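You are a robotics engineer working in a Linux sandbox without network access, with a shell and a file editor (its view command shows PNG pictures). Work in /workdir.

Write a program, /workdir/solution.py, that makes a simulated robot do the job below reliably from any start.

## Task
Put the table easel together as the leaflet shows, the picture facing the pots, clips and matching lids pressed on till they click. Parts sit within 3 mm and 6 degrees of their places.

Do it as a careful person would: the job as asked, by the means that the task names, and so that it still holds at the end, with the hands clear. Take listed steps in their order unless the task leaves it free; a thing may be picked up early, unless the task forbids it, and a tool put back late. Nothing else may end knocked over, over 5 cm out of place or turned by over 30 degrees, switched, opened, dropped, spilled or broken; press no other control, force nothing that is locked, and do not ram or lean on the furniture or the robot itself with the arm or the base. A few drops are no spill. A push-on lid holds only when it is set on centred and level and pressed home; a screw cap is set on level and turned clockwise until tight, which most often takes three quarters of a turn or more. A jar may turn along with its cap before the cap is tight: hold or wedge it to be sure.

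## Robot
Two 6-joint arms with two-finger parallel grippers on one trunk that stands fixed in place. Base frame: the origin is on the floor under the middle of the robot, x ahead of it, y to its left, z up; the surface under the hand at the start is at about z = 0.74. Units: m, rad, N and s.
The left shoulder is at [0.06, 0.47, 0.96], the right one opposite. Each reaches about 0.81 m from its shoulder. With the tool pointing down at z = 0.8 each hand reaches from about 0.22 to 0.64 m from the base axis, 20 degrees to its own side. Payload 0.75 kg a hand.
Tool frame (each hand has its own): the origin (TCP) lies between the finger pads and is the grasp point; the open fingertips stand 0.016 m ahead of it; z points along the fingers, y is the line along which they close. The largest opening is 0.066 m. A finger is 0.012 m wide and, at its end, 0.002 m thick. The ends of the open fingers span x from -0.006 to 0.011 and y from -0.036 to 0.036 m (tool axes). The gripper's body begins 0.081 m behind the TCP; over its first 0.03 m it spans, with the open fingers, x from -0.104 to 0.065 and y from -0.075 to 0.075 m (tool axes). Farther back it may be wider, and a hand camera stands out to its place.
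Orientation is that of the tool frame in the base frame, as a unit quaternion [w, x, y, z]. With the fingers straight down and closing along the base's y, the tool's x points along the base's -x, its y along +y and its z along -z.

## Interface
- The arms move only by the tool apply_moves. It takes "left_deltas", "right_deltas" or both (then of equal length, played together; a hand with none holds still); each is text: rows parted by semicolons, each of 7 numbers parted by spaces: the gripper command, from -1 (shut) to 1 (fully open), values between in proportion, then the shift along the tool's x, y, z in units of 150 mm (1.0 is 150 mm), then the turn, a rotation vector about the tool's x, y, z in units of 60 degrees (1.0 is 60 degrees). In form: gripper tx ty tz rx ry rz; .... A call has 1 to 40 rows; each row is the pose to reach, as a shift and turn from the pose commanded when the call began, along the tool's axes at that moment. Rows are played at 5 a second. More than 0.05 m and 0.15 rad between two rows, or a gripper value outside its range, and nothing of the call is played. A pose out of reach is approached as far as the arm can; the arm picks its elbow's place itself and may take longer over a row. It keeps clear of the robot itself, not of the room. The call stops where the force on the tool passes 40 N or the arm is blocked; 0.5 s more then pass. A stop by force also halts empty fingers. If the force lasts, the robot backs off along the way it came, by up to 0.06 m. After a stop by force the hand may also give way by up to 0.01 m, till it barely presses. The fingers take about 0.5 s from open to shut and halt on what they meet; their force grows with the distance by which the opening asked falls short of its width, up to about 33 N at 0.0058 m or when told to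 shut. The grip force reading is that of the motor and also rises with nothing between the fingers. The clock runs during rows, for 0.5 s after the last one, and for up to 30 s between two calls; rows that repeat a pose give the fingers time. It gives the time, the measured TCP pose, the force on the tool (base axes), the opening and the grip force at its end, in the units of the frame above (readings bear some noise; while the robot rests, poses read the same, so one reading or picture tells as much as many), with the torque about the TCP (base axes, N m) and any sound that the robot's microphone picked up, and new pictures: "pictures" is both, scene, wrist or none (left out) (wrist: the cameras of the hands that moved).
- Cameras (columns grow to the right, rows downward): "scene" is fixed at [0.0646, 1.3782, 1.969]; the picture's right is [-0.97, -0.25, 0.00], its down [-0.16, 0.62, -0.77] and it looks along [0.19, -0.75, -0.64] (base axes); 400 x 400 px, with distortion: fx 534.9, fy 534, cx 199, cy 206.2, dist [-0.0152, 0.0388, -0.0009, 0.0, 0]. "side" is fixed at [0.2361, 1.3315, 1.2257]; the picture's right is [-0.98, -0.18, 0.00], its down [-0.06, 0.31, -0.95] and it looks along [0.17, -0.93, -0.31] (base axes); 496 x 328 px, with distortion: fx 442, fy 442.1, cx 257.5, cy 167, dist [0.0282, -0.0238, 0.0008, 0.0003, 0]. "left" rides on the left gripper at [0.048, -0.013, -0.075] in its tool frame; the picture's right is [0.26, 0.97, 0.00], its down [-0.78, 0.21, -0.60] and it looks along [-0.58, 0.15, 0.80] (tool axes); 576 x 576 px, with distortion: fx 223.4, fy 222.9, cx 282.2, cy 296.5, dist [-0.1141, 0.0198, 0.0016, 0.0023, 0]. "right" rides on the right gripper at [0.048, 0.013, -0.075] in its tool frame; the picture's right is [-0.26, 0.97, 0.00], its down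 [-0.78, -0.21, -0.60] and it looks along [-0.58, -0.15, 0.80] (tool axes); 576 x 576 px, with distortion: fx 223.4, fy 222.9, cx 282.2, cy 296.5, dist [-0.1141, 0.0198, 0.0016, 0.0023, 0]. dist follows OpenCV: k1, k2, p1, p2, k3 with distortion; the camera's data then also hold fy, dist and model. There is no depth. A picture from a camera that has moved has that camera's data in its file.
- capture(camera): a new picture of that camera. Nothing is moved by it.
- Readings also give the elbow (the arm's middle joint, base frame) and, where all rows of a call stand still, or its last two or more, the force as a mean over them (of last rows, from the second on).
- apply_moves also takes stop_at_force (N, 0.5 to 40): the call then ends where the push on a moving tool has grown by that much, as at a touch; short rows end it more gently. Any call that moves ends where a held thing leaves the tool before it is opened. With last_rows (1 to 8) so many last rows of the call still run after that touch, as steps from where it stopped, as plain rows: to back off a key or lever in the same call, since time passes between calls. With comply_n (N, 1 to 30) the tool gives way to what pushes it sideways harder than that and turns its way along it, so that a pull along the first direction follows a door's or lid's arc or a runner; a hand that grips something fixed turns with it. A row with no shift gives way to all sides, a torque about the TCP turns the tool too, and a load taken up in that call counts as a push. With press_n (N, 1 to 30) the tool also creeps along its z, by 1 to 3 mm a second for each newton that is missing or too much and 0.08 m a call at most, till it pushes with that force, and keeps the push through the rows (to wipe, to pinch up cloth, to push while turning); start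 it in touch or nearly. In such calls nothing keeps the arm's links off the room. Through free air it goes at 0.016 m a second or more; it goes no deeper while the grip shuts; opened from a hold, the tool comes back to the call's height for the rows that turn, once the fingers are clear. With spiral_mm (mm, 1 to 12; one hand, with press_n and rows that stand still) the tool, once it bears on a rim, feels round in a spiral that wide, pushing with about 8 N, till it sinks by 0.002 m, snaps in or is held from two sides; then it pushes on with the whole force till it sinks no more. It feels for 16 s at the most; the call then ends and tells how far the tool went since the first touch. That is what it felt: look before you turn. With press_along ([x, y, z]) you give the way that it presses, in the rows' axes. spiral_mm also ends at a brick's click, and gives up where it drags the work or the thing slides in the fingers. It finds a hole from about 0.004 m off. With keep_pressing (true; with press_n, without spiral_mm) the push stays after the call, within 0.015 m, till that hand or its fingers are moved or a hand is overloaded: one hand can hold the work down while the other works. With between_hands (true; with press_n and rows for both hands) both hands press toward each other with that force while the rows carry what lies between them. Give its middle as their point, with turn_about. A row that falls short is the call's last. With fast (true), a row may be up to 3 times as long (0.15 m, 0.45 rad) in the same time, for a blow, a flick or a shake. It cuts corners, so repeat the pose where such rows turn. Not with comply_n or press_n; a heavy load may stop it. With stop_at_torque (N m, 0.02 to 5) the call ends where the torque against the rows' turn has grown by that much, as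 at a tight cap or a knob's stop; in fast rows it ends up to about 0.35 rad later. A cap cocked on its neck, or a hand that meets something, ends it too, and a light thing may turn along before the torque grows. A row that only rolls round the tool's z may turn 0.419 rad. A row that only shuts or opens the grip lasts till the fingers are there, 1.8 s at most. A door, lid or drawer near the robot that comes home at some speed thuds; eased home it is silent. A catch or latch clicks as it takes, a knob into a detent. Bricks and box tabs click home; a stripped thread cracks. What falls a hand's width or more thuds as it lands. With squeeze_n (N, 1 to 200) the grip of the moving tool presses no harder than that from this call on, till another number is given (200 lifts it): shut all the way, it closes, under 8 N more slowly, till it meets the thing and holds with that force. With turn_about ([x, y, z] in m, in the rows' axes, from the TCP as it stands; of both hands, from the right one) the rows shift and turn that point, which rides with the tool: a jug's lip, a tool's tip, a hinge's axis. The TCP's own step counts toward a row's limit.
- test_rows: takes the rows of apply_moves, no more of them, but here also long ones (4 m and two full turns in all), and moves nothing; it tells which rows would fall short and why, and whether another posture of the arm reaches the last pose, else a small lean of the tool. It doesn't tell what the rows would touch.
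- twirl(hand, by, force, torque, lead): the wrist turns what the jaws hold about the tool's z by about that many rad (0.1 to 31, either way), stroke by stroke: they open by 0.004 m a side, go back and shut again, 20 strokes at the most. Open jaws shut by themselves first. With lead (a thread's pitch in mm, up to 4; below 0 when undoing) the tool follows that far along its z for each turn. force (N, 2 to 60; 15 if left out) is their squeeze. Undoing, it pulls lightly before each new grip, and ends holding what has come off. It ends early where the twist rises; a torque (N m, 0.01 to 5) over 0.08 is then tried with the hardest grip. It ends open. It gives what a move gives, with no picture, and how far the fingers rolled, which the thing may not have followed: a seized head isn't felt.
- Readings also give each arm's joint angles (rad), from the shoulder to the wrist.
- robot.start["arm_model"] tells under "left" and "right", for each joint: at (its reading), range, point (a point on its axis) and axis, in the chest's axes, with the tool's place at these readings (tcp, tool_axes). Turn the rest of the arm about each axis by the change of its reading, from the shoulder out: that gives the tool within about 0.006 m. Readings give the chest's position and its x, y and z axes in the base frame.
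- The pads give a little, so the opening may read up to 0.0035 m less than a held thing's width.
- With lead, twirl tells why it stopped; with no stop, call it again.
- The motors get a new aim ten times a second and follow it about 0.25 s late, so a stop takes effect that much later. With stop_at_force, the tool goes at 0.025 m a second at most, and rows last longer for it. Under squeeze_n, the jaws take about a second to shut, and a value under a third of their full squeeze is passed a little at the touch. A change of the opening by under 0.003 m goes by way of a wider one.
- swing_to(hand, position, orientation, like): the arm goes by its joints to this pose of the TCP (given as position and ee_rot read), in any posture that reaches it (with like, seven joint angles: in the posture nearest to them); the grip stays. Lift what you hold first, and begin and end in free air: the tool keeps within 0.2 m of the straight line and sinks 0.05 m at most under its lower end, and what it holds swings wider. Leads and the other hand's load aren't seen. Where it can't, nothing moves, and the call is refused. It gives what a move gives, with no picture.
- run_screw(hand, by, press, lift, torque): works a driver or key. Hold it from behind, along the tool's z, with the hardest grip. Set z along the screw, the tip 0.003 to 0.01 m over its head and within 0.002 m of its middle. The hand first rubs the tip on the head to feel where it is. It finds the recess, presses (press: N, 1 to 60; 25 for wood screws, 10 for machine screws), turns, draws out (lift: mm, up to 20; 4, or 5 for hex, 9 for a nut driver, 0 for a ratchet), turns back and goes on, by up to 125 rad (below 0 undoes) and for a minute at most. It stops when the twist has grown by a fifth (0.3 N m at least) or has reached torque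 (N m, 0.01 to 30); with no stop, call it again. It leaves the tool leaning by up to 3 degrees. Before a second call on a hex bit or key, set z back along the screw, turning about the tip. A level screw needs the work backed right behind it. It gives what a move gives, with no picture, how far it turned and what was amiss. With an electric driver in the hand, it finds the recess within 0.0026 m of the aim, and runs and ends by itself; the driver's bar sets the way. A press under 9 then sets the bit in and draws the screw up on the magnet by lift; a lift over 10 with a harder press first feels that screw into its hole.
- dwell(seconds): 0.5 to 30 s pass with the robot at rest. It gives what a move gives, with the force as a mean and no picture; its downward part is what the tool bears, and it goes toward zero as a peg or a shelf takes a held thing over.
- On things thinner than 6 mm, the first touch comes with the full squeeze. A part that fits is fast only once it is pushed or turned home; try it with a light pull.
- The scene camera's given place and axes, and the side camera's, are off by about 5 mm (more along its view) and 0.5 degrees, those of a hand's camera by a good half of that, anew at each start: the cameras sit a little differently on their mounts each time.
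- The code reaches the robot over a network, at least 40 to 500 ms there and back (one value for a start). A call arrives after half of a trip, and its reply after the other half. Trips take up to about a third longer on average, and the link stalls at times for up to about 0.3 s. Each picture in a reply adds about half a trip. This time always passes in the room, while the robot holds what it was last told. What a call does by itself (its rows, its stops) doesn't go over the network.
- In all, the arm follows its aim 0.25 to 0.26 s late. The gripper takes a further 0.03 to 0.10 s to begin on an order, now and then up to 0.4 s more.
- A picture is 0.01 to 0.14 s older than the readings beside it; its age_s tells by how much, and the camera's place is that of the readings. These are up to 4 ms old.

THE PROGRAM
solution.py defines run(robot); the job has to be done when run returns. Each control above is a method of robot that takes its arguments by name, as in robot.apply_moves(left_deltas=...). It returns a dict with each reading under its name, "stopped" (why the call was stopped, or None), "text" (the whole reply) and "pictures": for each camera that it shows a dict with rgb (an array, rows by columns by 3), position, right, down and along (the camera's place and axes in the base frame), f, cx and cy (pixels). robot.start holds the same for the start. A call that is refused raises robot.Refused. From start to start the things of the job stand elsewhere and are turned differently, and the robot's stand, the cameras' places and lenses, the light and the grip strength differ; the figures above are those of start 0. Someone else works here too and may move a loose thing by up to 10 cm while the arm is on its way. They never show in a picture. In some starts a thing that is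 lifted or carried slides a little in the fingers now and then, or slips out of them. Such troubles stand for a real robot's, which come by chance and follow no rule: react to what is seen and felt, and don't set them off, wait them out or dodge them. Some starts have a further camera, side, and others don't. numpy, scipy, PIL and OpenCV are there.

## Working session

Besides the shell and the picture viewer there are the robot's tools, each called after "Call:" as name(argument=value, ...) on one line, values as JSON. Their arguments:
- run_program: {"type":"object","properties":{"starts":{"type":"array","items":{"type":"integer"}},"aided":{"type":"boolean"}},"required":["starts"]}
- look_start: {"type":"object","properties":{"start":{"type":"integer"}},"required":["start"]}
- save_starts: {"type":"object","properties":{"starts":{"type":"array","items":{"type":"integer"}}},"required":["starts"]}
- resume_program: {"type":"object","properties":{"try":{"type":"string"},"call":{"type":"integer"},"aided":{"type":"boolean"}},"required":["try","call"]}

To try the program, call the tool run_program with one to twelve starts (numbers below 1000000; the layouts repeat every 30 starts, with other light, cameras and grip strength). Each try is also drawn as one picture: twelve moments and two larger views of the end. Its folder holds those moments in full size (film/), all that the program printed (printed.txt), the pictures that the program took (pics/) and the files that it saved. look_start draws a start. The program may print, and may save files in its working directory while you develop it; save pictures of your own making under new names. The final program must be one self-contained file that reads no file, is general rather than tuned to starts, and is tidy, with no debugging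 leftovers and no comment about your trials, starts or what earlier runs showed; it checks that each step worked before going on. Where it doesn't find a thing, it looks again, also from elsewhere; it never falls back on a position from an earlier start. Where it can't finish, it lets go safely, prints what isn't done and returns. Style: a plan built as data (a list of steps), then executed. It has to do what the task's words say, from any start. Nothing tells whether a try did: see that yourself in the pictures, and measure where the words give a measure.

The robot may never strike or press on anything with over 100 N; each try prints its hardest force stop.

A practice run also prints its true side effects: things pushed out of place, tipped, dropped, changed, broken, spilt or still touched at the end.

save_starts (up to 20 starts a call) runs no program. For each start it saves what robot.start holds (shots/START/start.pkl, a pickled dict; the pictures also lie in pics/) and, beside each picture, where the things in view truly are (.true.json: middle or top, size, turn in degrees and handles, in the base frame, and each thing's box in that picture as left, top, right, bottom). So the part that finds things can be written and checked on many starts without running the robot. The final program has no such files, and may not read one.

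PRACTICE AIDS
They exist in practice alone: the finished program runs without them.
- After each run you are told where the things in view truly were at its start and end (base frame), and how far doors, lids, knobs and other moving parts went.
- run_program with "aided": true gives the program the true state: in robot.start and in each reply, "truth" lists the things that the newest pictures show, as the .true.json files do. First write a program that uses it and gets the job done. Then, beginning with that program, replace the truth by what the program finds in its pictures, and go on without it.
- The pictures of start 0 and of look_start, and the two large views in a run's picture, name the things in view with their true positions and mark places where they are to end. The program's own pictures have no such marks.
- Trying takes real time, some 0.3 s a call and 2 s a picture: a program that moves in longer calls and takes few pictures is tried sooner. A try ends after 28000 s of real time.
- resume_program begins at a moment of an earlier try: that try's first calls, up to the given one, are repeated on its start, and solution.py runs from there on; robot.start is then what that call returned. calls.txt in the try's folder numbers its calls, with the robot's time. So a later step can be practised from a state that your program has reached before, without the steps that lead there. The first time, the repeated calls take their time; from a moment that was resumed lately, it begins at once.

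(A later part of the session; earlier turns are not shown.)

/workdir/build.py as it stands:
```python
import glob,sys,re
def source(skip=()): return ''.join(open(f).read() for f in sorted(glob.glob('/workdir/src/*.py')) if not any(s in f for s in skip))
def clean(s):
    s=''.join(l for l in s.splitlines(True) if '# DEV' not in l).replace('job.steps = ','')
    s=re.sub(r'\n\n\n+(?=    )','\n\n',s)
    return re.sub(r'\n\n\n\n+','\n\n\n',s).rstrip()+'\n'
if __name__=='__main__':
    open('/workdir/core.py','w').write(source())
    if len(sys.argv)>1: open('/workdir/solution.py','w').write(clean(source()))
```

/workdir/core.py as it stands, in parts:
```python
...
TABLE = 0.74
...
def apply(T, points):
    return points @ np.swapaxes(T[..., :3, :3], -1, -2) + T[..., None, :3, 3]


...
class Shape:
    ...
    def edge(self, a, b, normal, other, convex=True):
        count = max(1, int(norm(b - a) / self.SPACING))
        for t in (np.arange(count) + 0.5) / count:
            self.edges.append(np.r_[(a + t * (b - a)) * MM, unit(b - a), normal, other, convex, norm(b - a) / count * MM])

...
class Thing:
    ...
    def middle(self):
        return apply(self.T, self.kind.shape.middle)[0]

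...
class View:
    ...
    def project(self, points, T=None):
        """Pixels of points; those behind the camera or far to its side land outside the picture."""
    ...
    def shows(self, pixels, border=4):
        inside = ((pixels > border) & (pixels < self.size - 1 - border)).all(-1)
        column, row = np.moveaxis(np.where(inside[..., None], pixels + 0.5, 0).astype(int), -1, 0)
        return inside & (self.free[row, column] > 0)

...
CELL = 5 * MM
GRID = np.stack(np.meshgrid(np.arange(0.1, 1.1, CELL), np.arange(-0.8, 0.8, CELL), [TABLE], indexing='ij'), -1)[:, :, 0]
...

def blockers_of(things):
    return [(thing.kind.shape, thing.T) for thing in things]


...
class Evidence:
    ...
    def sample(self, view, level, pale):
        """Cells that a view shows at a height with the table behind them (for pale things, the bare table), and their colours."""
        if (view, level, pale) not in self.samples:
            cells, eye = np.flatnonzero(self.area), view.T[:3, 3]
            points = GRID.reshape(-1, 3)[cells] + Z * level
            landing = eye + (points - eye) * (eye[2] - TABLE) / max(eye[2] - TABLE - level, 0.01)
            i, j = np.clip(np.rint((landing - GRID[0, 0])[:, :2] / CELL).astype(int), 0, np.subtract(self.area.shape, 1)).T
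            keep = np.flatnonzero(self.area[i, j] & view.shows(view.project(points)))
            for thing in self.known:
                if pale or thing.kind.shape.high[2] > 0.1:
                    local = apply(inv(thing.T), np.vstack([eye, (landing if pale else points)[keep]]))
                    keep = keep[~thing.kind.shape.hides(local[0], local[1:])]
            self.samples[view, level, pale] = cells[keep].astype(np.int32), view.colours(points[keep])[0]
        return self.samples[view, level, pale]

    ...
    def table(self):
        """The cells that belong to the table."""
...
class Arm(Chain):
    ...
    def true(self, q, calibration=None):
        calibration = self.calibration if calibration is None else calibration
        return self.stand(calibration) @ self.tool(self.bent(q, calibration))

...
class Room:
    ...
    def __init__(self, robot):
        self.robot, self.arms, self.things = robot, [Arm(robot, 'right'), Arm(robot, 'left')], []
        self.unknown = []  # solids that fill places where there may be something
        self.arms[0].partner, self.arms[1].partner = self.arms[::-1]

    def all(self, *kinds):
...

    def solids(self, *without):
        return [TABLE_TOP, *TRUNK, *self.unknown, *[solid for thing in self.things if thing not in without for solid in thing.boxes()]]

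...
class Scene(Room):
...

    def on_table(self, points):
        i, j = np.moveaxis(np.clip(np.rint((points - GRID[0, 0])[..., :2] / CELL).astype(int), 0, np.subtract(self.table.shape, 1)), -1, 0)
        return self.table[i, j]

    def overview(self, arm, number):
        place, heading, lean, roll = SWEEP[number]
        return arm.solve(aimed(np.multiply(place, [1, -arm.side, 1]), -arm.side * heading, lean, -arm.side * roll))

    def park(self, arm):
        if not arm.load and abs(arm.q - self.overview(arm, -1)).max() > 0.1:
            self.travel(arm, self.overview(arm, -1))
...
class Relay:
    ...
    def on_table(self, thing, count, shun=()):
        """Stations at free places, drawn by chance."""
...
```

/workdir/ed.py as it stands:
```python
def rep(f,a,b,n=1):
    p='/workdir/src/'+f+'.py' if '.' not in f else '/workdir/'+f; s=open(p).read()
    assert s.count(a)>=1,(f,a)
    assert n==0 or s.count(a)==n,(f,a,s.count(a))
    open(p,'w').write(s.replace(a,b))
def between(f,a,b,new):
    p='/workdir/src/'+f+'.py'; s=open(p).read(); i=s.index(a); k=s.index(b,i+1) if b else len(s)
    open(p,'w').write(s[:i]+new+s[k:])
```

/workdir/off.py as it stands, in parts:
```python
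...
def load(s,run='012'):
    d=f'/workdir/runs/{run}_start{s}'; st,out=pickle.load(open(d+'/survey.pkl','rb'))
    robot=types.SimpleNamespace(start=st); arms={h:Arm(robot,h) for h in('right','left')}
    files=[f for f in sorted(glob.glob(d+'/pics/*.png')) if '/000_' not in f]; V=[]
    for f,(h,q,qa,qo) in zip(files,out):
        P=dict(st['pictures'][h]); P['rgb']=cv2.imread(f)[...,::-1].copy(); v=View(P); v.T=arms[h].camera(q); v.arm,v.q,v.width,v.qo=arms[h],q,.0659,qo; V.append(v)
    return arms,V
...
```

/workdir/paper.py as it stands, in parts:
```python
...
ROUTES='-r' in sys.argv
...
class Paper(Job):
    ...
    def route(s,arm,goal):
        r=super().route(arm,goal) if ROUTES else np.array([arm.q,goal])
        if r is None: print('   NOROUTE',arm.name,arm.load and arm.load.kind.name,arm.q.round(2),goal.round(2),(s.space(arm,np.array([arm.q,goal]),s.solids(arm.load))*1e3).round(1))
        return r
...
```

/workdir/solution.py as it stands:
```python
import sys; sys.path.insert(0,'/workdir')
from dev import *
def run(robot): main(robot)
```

```bash
cd /workdir; cat src/j_plan.py; cat dev.py
```

```text
# ---------------------------------------------------------------- the leaflet's steps

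@dataclass(eq=False)
class Step:
    """One part to be fitted. Poses are in the base's frame, points in the part's."""
    name: str
    kind: Kind
    place: np.ndarray  # where the part ends
    depth: float  # how far it goes in, along its own z
    joints: list  # the points at which it meets what bears it (mm)
    force: float  # the most that it takes to press it home (N)
    on: tuple = ()  # the steps whose parts bear it; the base if none
    entry: np.ndarray = None  # where it is set down, if it then settles into its place by itself
    hook: float = 0  # if it has no chamfer to guide it: where along its x the edge lies that is slid in first
    clicks: bool = False
    part: Thing = None  # once it is in
    done: bool = False

    def __post_init__(self):
        self.entry = self.place if self.entry is None else self.entry
        self.joints = np.array(self.joints) * MM
        self.failed_holds, self.refits = [], 0

    def home(self):
        """The place, turned the same way round as the part."""
        homes = self.place @ self.kind.symmetries
        return homes[apart(homes, self.part.relative)[1].argmin()]

    def error(self):
        """The twist from the part's place to where it is."""
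        return twist_to(self.home(), self.part.relative) * [1, 1, 1, 1, 1, not self.kind.round]

    def within(self, distance, angle):
        """Whether the part's middle is within so many mm and degrees of its place."""
        error = self.error()
        middle = np.cross(error[3:], self.place[:3, :3] @ self.kind.shape.middle) + error[:3]
        return norm(middle) < distance * MM and norm(error[3:]) < angle * DEG

    def undo(self):
        """Counts the part as loose again, and returns it."""
        part, self.part, self.done = self.part, None, False
        part.ride(None)
        return part

    def sways(self):
        """How far to either side the part may be slid and tilted while it is hooked in."""
        return [pose((0.005 * sign, 0, self.depth), Y * sign * 9 * DEG) for sign in (-1, 1) if self.hook]

    def give(self):
        """The motion by which the place follows the one part that bears it."""
        return nudge(self.on[0].place, self.on[0].error()) @ inv(self.on[0].place) if len(self.on) == 1 else np.eye(4)


def at(x, y, z, lean=0):
    return pose(np.array([x, y, z]) * MM, -X * lean * DEG)


def leaflet_steps(wells):
    """The plan, for wells whose rings have these colours."""
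    sides = [Step(f'{hand} side', SIDE, at(x, 28.9, 7), 0.013, [(0, -13, 0), (0, 40, 0)], 6, hook=0.0045)
             for hand, x in (('left', -90), ('right', 90))]
    ends = [(-90, 0, 0), (90, 0, 0)]
    rails = [Step('top rail', RAIL, at(0, 59.35, 137.8), 0.022, ends, 5, on=sides),
             Step('lower rail', RAIL, at(0, -13.65, 21.7), 0.021, ends, 0, on=sides, entry=at(0, -12, 23, -7))]
    picture = Step('picture', PICTURE, at(0, -0.6, 44.6, 15), 0.012, ends, 0, on=sides, entry=at(0, -1.8, 44.2, 7))
    clips = [Step(f'{hand} clip', CLIP, picture.place @ at(x, 0, 127), 0.021, [(-15, 0, 0), (15, 0, 0)], 20, on=[picture], clicks=True)
             for hand, x in (('left', -60.15), ('right', 60.15))]
    pots = [Step(f'{colour} pot', POTS[colour], at(x, -67.5, 6), 0.014, [(0, 0, 0)], 0, hook=0.019) for colour, x in wells.items()]
    lids = [Step(f'{colour} lid', LIDS[colour], pot.place @ at(0, 0, 36.3), 0.008, [(0, 0, 0)], 20, on=[pot], hook=-0.0185, clicks=True)
            for colour, pot in zip(wells, pots)]
    return [*sides, *rails, picture, *clips, *pots, *lids]


def way_out(thing):
    """How a thing is lifted clear of whatever it stands in."""
    return Z * (0.04 if thing.kind in (SIDE, PICTURE, RAIL) else 0.03)


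def way_in(step, T):
    """From a part's place to where it hovers."""
    return T[:3, 2] * (step.depth + HOVER)


HOVER = 0.016


# ---------------------------------------------------------------- where the base should stand

class Sites:
    """Poses of the base on a lattice, with the ways between them and how well each suits the steps to come."""

    def __init__(self, scene, steps):
        self.scene, self.steps, base = scene, [step for step in steps if step.part is None], scene.base.T
        near = lambda here, low, high: here + 0.02 * np.arange(min(0, int((low - here) / 0.02)), max(0, int((high - here) / 0.02)) + 1)
        x, y, turn = np.meshgrid(near(base[0, 3], 0.3, 0.66), near(base[1, 3], -0.22, 0.22), np.arange(36) * 10 * DEG, indexing='ij')
        self.shape = x.shape
        self.poses = pose(np.c_[x.ravel(), y.ravel(), np.full(x.size, TABLE)], np.outer(turn + yaw_of(base), Z))
        self.here = np.argmin(np.add(*apart(self.poses, base)))
        self.loose = [thing for thing in scene.things if thing.carrier is None and thing.kind not in (BASE, SIDE, PICTURE, *FIXTURES)
                      and thing not in scene.stubborn]
        gaps = np.array([self.gap(thing) for thing in self.loose]).reshape(-1, x.size)
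        self.crowded = gaps < np.minimum(0.012, gaps[:, [self.here]] - MM)
        fixed = [self.gap(thing) for thing in scene.things if thing.carrier is None and thing not in [scene.base, *self.loose]]
        corners = apply(self.poses, np.insert(rectangle(-110, 110, -85, 85), 2, 0, axis=1) * MM)
        self.room = np.where(scene.on_table(corners).all(1), np.min(fixed, 0, initial=0.05), -1)
        self.costs, self.previous = self.ways()

    def gap(self, thing):
        points = apply(thing.T, thing.kind.skin if thing.kind is not LEAFLET else thing.kind.skin[thing.kind.skin[:, 2] < 0.1])
        points = np.unique(np.round(points * [1, 1, 0] / 0.004), axis=0) * 0.004 + Z * (TABLE + 0.01)
        return np.concatenate([distances(apply(inv(poses), points), (BASE.boxes[0][0], BASE.boxes[0][1] + Z, 0)).min(1)
                               for poses in np.array_split(self.poses, 12)])

    def spare_reach(self, arm, tools):
        """For each pose of the base, by how much the arm reaches the handiest of some tool poses in the base's frame."""
        wrists = np.unique(np.round(apply(tools, -Z[None] * HAND).reshape(-1, 3) / 0.012), axis=0) * 0.012
        return REACH - cdist(apply(inv(self.poses), arm.shoulder[None])[:, 0], wrists).min(1, initial=9)

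    def ways(self):
        """What it costs to slide the base to each pose, in moves, and from where it comes."""
        grips = BASE.grips[BASE.fitting | all(thing.carrier is not self.scene.base for thing in self.scene.things)]
        held = np.max([self.spare_reach(arm, grips) for arm in self.scene.arms if not arm.load], 0) > 0.02
        usable = (self.room > min(0.012, self.room[self.here] - MM)) & held
        usable[self.here] = True
        number, crowded, edges = np.arange(len(self.poses)).reshape(self.shape), self.crowded, []
        for move in set(itertools.product((-1, 0, 1), repeat=3)) - {(0, 0, 0)}:
            inner = tuple(slice(max(0, -step), size - max(0, step)) for step, size in zip(move[:2], self.shape))
            start, end = number[inner].ravel(), np.roll(number, np.negative(move), (0, 1, 2))[inner].ravel()
            start, end = start[usable[start] & usable[end]], end[usable[start] & usable[end]]
            cost = norm(np.multiply(move, (0.04, 0.04, 0.05))) * (1 + 2 * np.exp(-self.room[end] / 0.015))
            edges.append((cost + 0.5 * (crowded[:, end] & ~crowded[:, start]).sum(0) + 0.5 * (start == self.here), start, end))
        cost, start, end = (np.concatenate(column) for column in zip(*edges))
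        return dijkstra(csr_matrix((cost, (start, end)), (number.size,) * 2), indices=self.here, return_predecessors=True)

    def built(self, base, count):
        """The solids of the easel, standing at a pose, when so many of the steps to come are done."""
        done = [(thing.kind, thing.relative) for thing in self.scene.things if thing.carrier is self.scene.base]
        parts = [(BASE, np.eye(4)), *done, *[(step.kind, step.place) for step in self.steps[:count]]]
        return [solid for kind, T in parts for solid in Thing(kind, base @ T).boxes()]

    def best(self):
        """The way, as poses, to where the base suits the steps best for the least trouble, and the things that lie in it."""
        scene, costs = self.scene, self.costs.copy()
        fixtures = [TABLE_TOP, *TRUNK, *[solid for thing in scene.all(*FIXTURES) for solid in thing.boxes()]]
        takes = {(arm, kind): np.any([scene.holds(arm, kind, thing.T, way_out(thing), fixtures, kind.fitting).max(0) > 0
                                      for thing in scene.all(kind) if thing.carrier is None], 0)
                 for arm in scene.arms for kind in {step.kind for step in self.steps}}
        for count, step in enumerate(self.steps):
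            kind = step.kind
            tools = (step.entry @ kind.symmetries[::1 + kind.round])[:, None] @ kind.grips[kind.fitting]
            hands = hand_balls(np.broadcast_to(kind.widths[kind.fitting] + 2 * PLAY, tools.shape[:2]).ravel())
            solids = self.built(np.eye(4), count) + [box(-900, 900, -900, 900, -99, 0)]
            roomy = clearance(apply(tools.reshape(-1, 4, 4), hands[..., :3]), hands[0, :, 3], solids).reshape(tools.shape[:2]) > 0.004
            tools = shifted(tools, way_in(step, step.entry))
            strain = lambda arm, grips: 3 * np.exp(np.minimum(-self.spare_reach(arm, tools[roomy & grips]) / 0.012, 5))
            detour = 4 if kind in (SIDE, PICTURE) else 0.8
            costs += np.min([[strain(arm, takes[arm, kind]), strain(arm, True) + detour] for arm in scene.arms], (0, 1))
        for thing in scene.stubborn & set(scene.things):
            toward = min((arm.shoulder - thing.middle for arm in scene.arms), key=norm)
            reaching = thing.middle + np.outer(np.linspace(0, 0.4, 6), toward)
            costs += 8 * (cdist(self.poses[:, :2, 3], reaching[:, :2]).min(1) < 0.2) * (thing.carrier is None)
        tried = []
        for _ in range(8):
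            site = costs.argmin()
            if costs[site] == np.inf:
                break
            penalty = self.awkwardness(self.poses[site], takes)
            tried.append((costs[site] + penalty, site))
            costs[np.add(*np.multiply(apart(self.poses, self.poses[site]), [[1], [0.12]])) < 0.03] = np.inf
            if min(tried)[0] < costs.min() + 0.2:
                break
        way = [min(tried)[1]]
        self.total = min(tried)[0], len(tried)  # DEV
        while way[0] != self.here:
            way.insert(0, self.previous[way[0]])
        return self.poses[way], [thing for thing, crowded in zip(self.loose, self.crowded)
                                 if crowded[way].any() or self.cut_off(thing, self.poses[way[-1]])]

    def around(self, count, *without):
        """The solids of what still stands on the table at a step, apart from the easel."""
        kinds = [*FIXTURES, *[step.kind for step in self.steps[count:]]]
        things = [thing for thing in self.scene.all(*kinds) if thing.carrier is None and thing not in without]
        return [TABLE_TOP, *TRUNK, *[solid for thing in things for solid in thing.boxes()]]

    def cut_off(self, thing, base):
        """Whether the easel, built at a pose, will be in the way of taking a thing when its turn has come."""
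        count = max(count * (step.kind is thing.kind) for count, step in enumerate(self.steps))
        merit = lambda solids: max(self.scene.holds(arm, thing.kind, thing.T, way_out(thing), solids, askew=True).max() for arm in self.scene.arms)
        if norm(thing.middle - base[:3, 3]) > 0.4:
            return False
        least = merit(self.around(count, thing) + self.built(base, count))
        return least < 0.003 and least < 0.7 * merit(self.around(count, thing))

    def awkwardness(self, base, takes):
        """What a close look at the arms' postures and at what stands around adds to a pose's cost."""
        scene, total = self.scene, 0
        for count, step in enumerate(self.steps):
            if not step.kind.round:
                solids = self.built(base, count) + self.around(count + 1, *self.loose)
                T = base @ step.entry
                merits = {arm: scene.holds(arm, step.kind, T, way_in(step, T), solids, step.kind.fitting).max(0) for arm in scene.arms}
                direct = max(merits[arm][takes[arm, step.kind]].max(initial=-1) for arm in scene.arms)
                anyhow = max(merits[arm].max() for arm in scene.arms)
                total += 20 if anyhow <= 0 else (4 if step.kind in (SIDE, PICTURE) else 0.5) if direct <= 0 else np.exp(-direct / 0.002)
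        return total


"""development helpers: saving / restoring the program's state"""
import pickle,types,core,numpy as np
from core import *
KINDS={k.name:k for k in [BASE,SIDE,RAIL,PICTURE,CLIP,BLOCK,REST,LEAFLET,*POTS.values(),*LIDS.values()]}
class P(pickle.Pickler):
    def __init__(s,f,robot): super().__init__(f); s.robot=robot
    def persistent_id(s,o):
        if isinstance(o,Kind): return 'k'+o.name
        if o is s.robot: return 'robot'
class U(pickle.Unpickler):
    def __init__(s,f,robot): super().__init__(f); s.robot=robot
    def persistent_load(s,i): return s.robot if i=='robot' else KINDS[i[1:]]
def save(job,name):
    with open(name,'wb') as f: P(f,job.robot).dump(job)
def restore(name,robot=None,cls=None):
    job=U(open(name,'rb'),robot or types.SimpleNamespace()).load()
    if cls: job.__class__=cls
    job.arms[0].partner,job.arms[1].partner=job.arms[::-1]
    return job
def view_of(job,png,width=.0659,other_q=None):
    import json
    P=json.load(open(png[:-4]+'.json')); P['rgb']=cv2.imread(png)[...,::-1].copy(); arm=job.arms['left' in png.split('/')[-1]]; o=job.arms[arm is job.arms[0]]
    v=View(P); v.arm=arm; v.q=arm.joints(arm.given_camera(P)@inv(arm.given_mount)); v.hands=[(arm,v.q,width),(o,o.q if other_q is None else other_q,o.width)]
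    return arm.place(v)
def views_of(job,d):
    import glob
    return [view_of(job,f) for f in sorted(glob.glob(d+'/pics/*.png')) if '/000_' not in f]

class Log:
    """robot proxy: counts calls, keeps replies"""
    def __init__(s,robot,n=0): s.robot,s.n,s.start,s.Refused,s.rows=robot,n,robot.start,robot.Refused,[]
    def __getattr__(s,name):
        f=getattr(s.robot,name)
        def g(**k):
            r=f(**k); s.n+=1; s.last=r
            if name!='capture' and (r.get('stopped') or 'heard' in r['text'] or 'sound' in r['text']): print('   #%d'%s.n,name,'stopped:',r.get('stopped'),[l for l in r['text'].split('\n') if 'sound' in l or 'heard' in l])
            return r
        return g
def fmt(t): return '[%5.1f %5.1f %5.1f |%5.1f %5.1f %5.1f]'%(*(t[:3]/MM),*(t[3:]/DEG))
def overlay(job,views,name,things=None,w=576):
    from off import draw
    ims=[]
    for v in views:
        im=np.ascontiguousarray(255*(v.rgb[...,::-1]/255.)**.8).astype(np.uint8); k=w/576; im=cv2.resize(im,None,fx=k,fy=k,interpolation=cv2.INTER_CUBIC)
        for t in things or job.things:
            for u in v.outline(t.kind.shape,t.T,job.blockers(t),4)[1]: cv2.circle(im,tuple(np.round(((u+.5)*k-.5)*4).astype(int)),3,(255,0,255),-1,cv2.LINE_AA,2)
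        ims.append(im)
    cv2.imwrite(name,np.hstack(ims))
class Dev(Job):
    verbose=True
    def ck(s,label): save(s,'ck_%03d_%s.pkl'%(s.robot.n,label.replace(' ','_')))
    def compare(s,views,bearers=(),*a,**k):
        ts=[s.base,*bearers,*[a.load for a in s.arms if a.load]]; b={t:t.relative.copy() for t in ts}; tr={v.arm:v.arm.T for v in views}
        if s.verbose: save_views(s,views,'cmp_%03d.pkl'%s.robot.n)
        q=super().compare(views,bearers,*a,**k)
        if s.verbose: overlay(s,views,'o_%03d.jpg'%s.robot.n)
        if s.verbose>1:
            print('  #%d compare'%s.robot.n,*['%s%s'%(a.name[0],fmt(twist_to(T,a.T))) for a,T in tr.items()])
            for t in ts: print('      %-10s q %.2f'%(t.kind.name,q[t]),fmt(twist_to(b[t],t.relative)))
        return q
    def confirm(s,thing,views,sd):
        T=thing.T; r=super().confirm(thing,views,sd)
        if s.verbose and len(views)==1:
            print('  #%d confirm'%s.robot.n,thing.kind.name,r,fmt(twist_to(T,thing.T))); overlay(s,views,'o_%03d.jpg'%s.robot.n)
        return r
def save_views(job,views,name):
    job._views=[(copy.copy(v),cv2.imencode('.png',v.rgb)[1]) for v in views]
    for v,_ in job._views: v.rgb=v.free=None
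    save(job,name); del job._views
def load_views(name):
    job=restore(name,cls=Job); V=[]
    for v,png in job._views:
        v.rgb=cv2.imdecode(png,1); v.free=np.ones(v.rgb.shape[:2],np.uint8); V.append(v.arm.place(v))
    return job,V
def resume(path,robot,cls=None):
    import glob,os
    f=glob.glob('/workdir/runs/'+path+'*')[0]; job=restore(f,Log(robot,int(os.path.basename(f).split('_')[1])),cls or Dev)
    for a in job.arms:
        if not hasattr(a,'drift'): a.drift=np.zeros(6)
        a.clicks=0
    return job
def zoom(job,views,things,name='/workdir/v/a.png',w=560,pad=14,show=None):
    ims=[]
    for v in views:
        P=np.vstack([v.outline(t.kind.shape,t.T,job.blockers(t),3)[1] for t in things]+[np.zeros((0,2))])
        if not len(P): continue
        lo=np.maximum(P.min(0)-pad,0).astype(int); s=int((P.max(0)+pad-lo).max()); k=w/s
        im=cv2.resize(np.ascontiguousarray(255*(v.rgb[lo[1]:lo[1]+s,lo[0]:lo[0]+s,::-1]/255.)**.7).astype(np.uint8),None,fx=k,fy=k,interpolation=cv2.INTER_CUBIC)
        for t in show or job.things:
            for u in v.outline(t.kind.shape,t.T,job.blockers(t),4)[1]: cv2.circle(im,tuple(np.round(((u-lo+.5)*k-.5)*4).astype(int)),4,(255,0,255),-1,cv2.LINE_AA,2)
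        ims.append(im)
    from mont import mont
    mont(ims,name,min(len(ims),3))

def fresh_steps(job):
    old=job.steps; job.steps=leaflet_steps(job.wells)
    for a,b in zip(old,job.steps): b.part,b.done=a.part,a.done
    return job.steps

def main(robot,path=None,only=()):
    import traceback,time,contextlib,re
    with open('log.txt','w',buffering=1) as f, contextlib.redirect_stdout(f):
        job=resume(path,robot) if path else Dev(Log(robot))
        try:
            if not path:
                job.survey(); job.steps=leaflet_steps(job.wells); job.ck('survey')
            else: fresh_steps(job)
            if path:
                all(job.attempt(job.do,s,job.steps) for s in job.steps if not s.done and (not only or any(o in s.name for o in only))) and not only and job.attempt(job.look_over,job.steps,job.steps)
            else: job.work(job.steps)
            job.let_go()
            print('END not done:',[s.name for s in job.steps if not s.done],'cpu %.0f'%time.process_time())
        except Exception:
            print('\n'.join('END '+l for l in traceback.format_exc().split('\n')[-5:])); job.ck('crash')
    last=None
    for l in open('log.txt'):
        if re.match('the |no |not |END|.*Refused|.*stopped: [^N]',l) and l!=last: print(l.rstrip()[:150]); last=l
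def pic_of(run,call):
    import glob
    caps=[int(l.split()[0]) for l in open('/workdir/runs/%s/calls.txt'%run) if 'capture' in l]
    return [f for f in sorted(glob.glob('/workdir/runs/%s/pics/*.png'%run)) if '/000_' not in f][caps.index(call)]
```

```bash
cd /workdir; cp -r src /tmp/src_044; python3 - <<'E'
from ed import *
rep('f_seek','''def blockers_of(things):''','''def cells_under(points):
    return tuple(np.moveaxis(np.clip(np.rint((points - GRID[0, 0])[..., :2] / CELL).astype(int), 0, np.subtract(GRID.shape[:2], 1)), -1, 0))


def blockers_of(things):''')
rep('f_seek','''            i, j = np.clip(np.rint((landing - GRID[0, 0])[:, :2] / CELL).astype(int), 0, np.subtract(self.area.shape, 1)).T
            keep = np.flatnonzero(self.area[i, j] & view.shows(view.project(points)))
''','''            keep = np.flatnonzero(self.area[cells_under(landing)] & view.shows(view.project(points)))
''')
rep('i_scene','''    def on_table(self, points):
        i, j = np.moveaxis(np.clip(np.rint((points - GRID[0, 0])[..., :2] / CELL).astype(int), 0, np.subtract(self.table.shape, 1)), -1, 0)
        return self.table[i, j]

''','')
rep('h_room','''        self.unknown = []  # solids that fill places where there may be something
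''','''        self.unknown = []  # solids that fill places where there may be something
        self.table = np.ones(GRID.shape[:2], bool)
''')
rep('h_room','''    def solids(self, *without):''','''    def on_table(self, points):
        return self.table[cells_under(points)]

    def exposure(self, arm, q):
        """For joint angles, by how much the arm's load is higher over the table than it is far from the table's edge."""
        middles = apply(arm.true(q) @ arm.load.relative, arm.load.kind.shape.middle[None])[:, 0]
        inland, outside = (cv2.distanceTransform(area.astype(np.uint8), cv2.DIST_L2, 3) * CELL for area in (self.table, ~self.table))
        return middles[:, 2] - TABLE - np.minimum(inland - outside, 0.25)[cells_under(middles)]

    def solids(self, *without):''')
rep('paper.py','''        if r is None: print(''','''        if r is not None and arm.load and ROUTES:
            P=np.vstack([np.vstack([a,arm.between(a,b,.02)]) for a,b in zip(r,r[1:])]); e=s.exposure(arm,P); M=apply(arm.true(P)@arm.load.relative,arm.load.kind.shape.middle[None])[:,0]
            if len(P)>8: print('   EXPO %-10s ends %.2f %.2f max %.2f zmax %.2f len %d nodes %d %.1fs'%(arm.load.kind.name,e[0],e[-1],e.max(),M[:,2].max(),len(P),len(r),time.time()-t0))
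        if r is None: print(''')
rep('paper.py','''        r=super().route(''','''        t0=time.time(); r=super().route(''')
E
python3 build.py; export OMP_NUM_THREADS=1 OPENBLAS_NUM_THREADS=1
(python3 paper.py -r 0 1 2 3 14 > o1.txt 2>&1 &  python3 paper.py -r 4 5 6 7 8 > o2.txt 2>&1; wait); grep -h "EXPO\|#####\|NOROUTE" o1.txt o2.txt | awk '{ if ($1!="EXPO" || $(NF-7)>0.05) print }'; grep -h EXPO o1.txt o2.txt | wc -l
```

```text
   EXPO rail       ends -0.01 -0.06 max 0.06 zmax 0.98 len 46 nodes 3 0.2s
   EXPO rail       ends -0.19 -0.12 max 0.07 zmax 0.99 len 55 nodes 4 1.0s
   EXPO picture    ends -0.12 -0.07 max 0.12 zmax 1.10 len 42 nodes 4 0.5s
   EXPO yellow lid ends 0.03 -0.05 max 0.08 zmax 0.83 len 23 nodes 3 0.2s
##### 0 not done [] 35s
   EXPO rail       ends -0.09 -0.03 max 0.12 zmax 0.92 len 53 nodes 4 0.6s
   EXPO rail       ends -0.03 -0.06 max 0.19 zmax 1.15 len 52 nodes 4 0.4s
   EXPO picture    ends -0.03 0.00 max 0.17 zmax 1.08 len 43 nodes 4 0.9s
   EXPO clip       ends -0.06 0.12 max 0.12 zmax 0.96 len 28 nodes 3 0.2s
   EXPO clip       ends 0.11 0.12 max 0.12 zmax 0.96 len 9 nodes 2 0.0s
   EXPO yellow pot ends -0.14 0.01 max 0.08 zmax 0.91 len 26 nodes 3 0.3s
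##### 1 not done [] 38s
   EXPO side       ends -0.12 -0.01 max 0.08 zmax 1.03 len 34 nodes 4 0.3s
   EXPO rail       ends -0.10 0.03 max 0.18 zmax 1.10 len 55 nodes 3 0.1s
   EXPO rail       ends -0.18 0.28 max 0.28 zmax 1.03 len 56 nodes 3 0.3s
   EXPO rail       ends 0.28 -0.01 max 0.28 zmax 1.03 len 15 nodes 2 0.0s
   EXPO picture    ends -0.12 0.03 max 0.23 zmax 1.08 len 36 nodes 4 0.5s
   EXPO clip       ends -0.00 0.08 max 0.13 zmax 1.02 len 24 nodes 3 0.1s
   EXPO clip       ends 0.00 0.06 max 0.16 zmax 1.03 len 32 nodes 4 0.3s
   EXPO yellow pot ends -0.09 0.03 max 0.17 zmax 0.96 len 36 nodes 4 0.5s
   EXPO red pot    ends -0.08 0.02 max 0.16 zmax 0.93 len 29 nodes 4 0.4s
   EXPO brown pot  ends -0.20 0.01 max 0.25 zmax 1.02 len 44 nodes 4 1.1s
   EXPO yellow lid ends -0.03 0.04 max 0.24 zmax 1.02 len 43 nodes 4 0.4s
   EXPO red lid    ends -0.05 0.03 max 0.23 zmax 1.01 len 46 nodes 3 0.2s
   EXPO brown lid  ends -0.04 0.02 max 0.13 zmax 0.93 len 28 nodes 3 0.2s
##### 2 not done [] 59s
   EXPO brown lid  ends -0.09 -0.01 max 0.10 zmax 0.96 len 32 nodes 3 0.1s
   EXPO red lid    ends -0.07 -0.02 max 0.07 zmax 0.97 len 31 nodes 3 0.2s
   EXPO side       ends -0.00 -0.04 max 0.15 zmax 1.07 len 46 nodes 4 0.3s
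   EXPO rail       ends -0.12 0.00 max 0.06 zmax 1.03 len 36 nodes 4 0.4s
   EXPO rail       ends -0.05 -0.04 max 0.10 zmax 0.90 len 72 nodes 4 1.4s
   EXPO picture    ends -0.12 -0.00 max 0.22 zmax 1.08 len 35 nodes 4 0.9s
   EXPO clip       ends 0.00 0.05 max 0.18 zmax 1.05 len 43 nodes 3 0.4s
   EXPO clip       ends -0.05 0.03 max 0.14 zmax 1.02 len 64 nodes 4 0.7s
   EXPO clip       ends 0.11 0.03 max 0.11 zmax 1.00 len 9 nodes 2 0.0s
   EXPO yellow pot ends -0.03 -0.00 max 0.16 zmax 1.00 len 30 nodes 3 0.2s
   EXPO red pot    ends -0.20 -0.01 max 0.24 zmax 1.04 len 47 nodes 6 1.3s
   EXPO brown pot  ends -0.11 -0.03 max 0.06 zmax 0.88 len 27 nodes 4 0.5s
   EXPO yellow lid ends -0.21 0.01 max 0.22 zmax 1.01 len 47 nodes 5 0.8s
   EXPO yellow lid ends 0.07 0.01 max 0.13 zmax 0.91 len 11 nodes 3 0.1s
   EXPO red lid    ends -0.02 0.00 max 0.16 zmax 0.96 len 40 nodes 3 0.2s
   EXPO brown lid  ends -0.01 -0.01 max 0.13 zmax 0.91 len 34 nodes 3 0.3s
##### 3 not done [] 53s
   EXPO clip       ends -0.15 -0.01 max 0.06 zmax 0.89 len 71 nodes 3 0.2s
   EXPO brown lid  ends -0.09 -0.11 max 0.06 zmax 0.92 len 24 nodes 3 0.1s
   EXPO rail       ends -0.02 -0.02 max 0.06 zmax 1.01 len 34 nodes 3 0.2s
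   EXPO rail       ends -0.07 -0.10 max 0.29 zmax 1.13 len 66 nodes 4 0.8s
   EXPO picture    ends -0.12 -0.04 max 0.18 zmax 1.06 len 40 nodes 4 0.4s
   EXPO clip       ends -0.05 0.06 max 0.27 zmax 1.11 len 57 nodes 4 0.6s
   EXPO clip       ends -0.01 -0.03 max 0.08 zmax 1.03 len 24 nodes 3 0.1s
   EXPO yellow pot ends -0.09 -0.03 max 0.11 zmax 0.90 len 32 nodes 3 0.2s
##### 14 not done [] 47s
   EXPO side       ends -0.11 -0.14 max 0.06 zmax 1.03 len 40 nodes 3 0.2s
   EXPO rail       ends 0.04 -0.06 max 0.16 zmax 0.95 len 35 nodes 4 0.2s
   EXPO rail       ends 0.02 -0.06 max 0.06 zmax 0.99 len 14 nodes 3 0.1s
   EXPO rail       ends -0.16 -0.05 max 0.09 zmax 0.98 len 31 nodes 5 0.4s
   EXPO rail       ends -0.05 -0.14 max 0.16 zmax 1.03 len 113 nodes 6 2.9s
   EXPO picture    ends -0.12 -0.09 max 0.12 zmax 1.10 len 33 nodes 4 0.5s
   EXPO clip       ends -0.06 0.02 max 0.09 zmax 1.02 len 28 nodes 3 0.2s
##### 4 not done [] 37s
   EXPO rail       ends -0.07 0.00 max 0.15 zmax 1.06 len 47 nodes 3 0.2s
   EXPO rail       ends -0.19 -0.06 max 0.07 zmax 1.05 len 34 nodes 4 0.5s
   EXPO picture    ends -0.12 -0.01 max 0.20 zmax 1.07 len 34 nodes 3 0.5s
   EXPO clip       ends 0.01 0.07 max 0.10 zmax 0.99 len 32 nodes 3 0.2s
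   EXPO yellow pot ends -0.20 0.01 max 0.19 zmax 1.04 len 72 nodes 4 4.2s
   EXPO brown lid  ends -0.02 -0.07 max 0.09 zmax 0.93 len 35 nodes 3 0.2s
##### 5 not done [] 41s
   EXPO side       ends -0.08 -0.02 max 0.11 zmax 1.09 len 40 nodes 4 0.3s
   EXPO rail       ends -0.04 -0.02 max 0.10 zmax 0.98 len 44 nodes 3 0.2s
   EXPO rail       ends -0.18 -0.10 max 0.08 zmax 1.04 len 41 nodes 5 0.5s
   EXPO rail       ends -0.10 -0.08 max 0.07 zmax 1.04 len 73 nodes 5 0.9s
   EXPO picture    ends -0.12 -0.03 max 0.10 zmax 1.06 len 35 nodes 4 0.5s
   EXPO clip       ends -0.15 0.06 max 0.09 zmax 0.99 len 19 nodes 4 0.2s
   EXPO clip       ends 0.01 -0.02 max 0.23 zmax 1.06 len 39 nodes 5 0.5s
   EXPO yellow pot ends -0.01 -0.01 max 0.08 zmax 0.95 len 42 nodes 3 0.2s
   EXPO red pot    ends -0.20 -0.06 max 0.14 zmax 1.00 len 35 nodes 3 0.2s
   EXPO brown pot  ends -0.20 -0.10 max 0.09 zmax 0.98 len 37 nodes 3 0.2s
##### 6 not done [] 43s
   EXPO rail       ends -0.10 -0.13 max 0.06 zmax 1.05 len 46 nodes 4 0.6s
   EXPO picture    ends -0.12 -0.07 max 0.18 zmax 1.12 len 44 nodes 4 0.8s
   EXPO clip       ends 0.01 0.03 max 0.15 zmax 1.00 len 29 nodes 3 0.2s
   EXPO clip       ends -0.05 -0.03 max 0.09 zmax 1.07 len 40 nodes 4 0.4s
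##### 7 not done [] 59s
   EXPO side       ends -0.12 -0.06 max 0.09 zmax 1.08 len 43 nodes 4 0.3s
   EXPO rail       ends -0.05 -0.06 max 0.06 zmax 1.01 len 49 nodes 4 0.5s
   EXPO picture    ends -0.12 -0.09 max 0.09 zmax 1.08 len 35 nodes 4 0.9s
   EXPO clip       ends -0.03 0.01 max 0.12 zmax 1.02 len 40 nodes 4 0.5s
   EXPO clip       ends 0.00 -0.03 max 0.19 zmax 1.04 len 44 nodes 4 0.4s
##### 8 not done [] 36s
177
```

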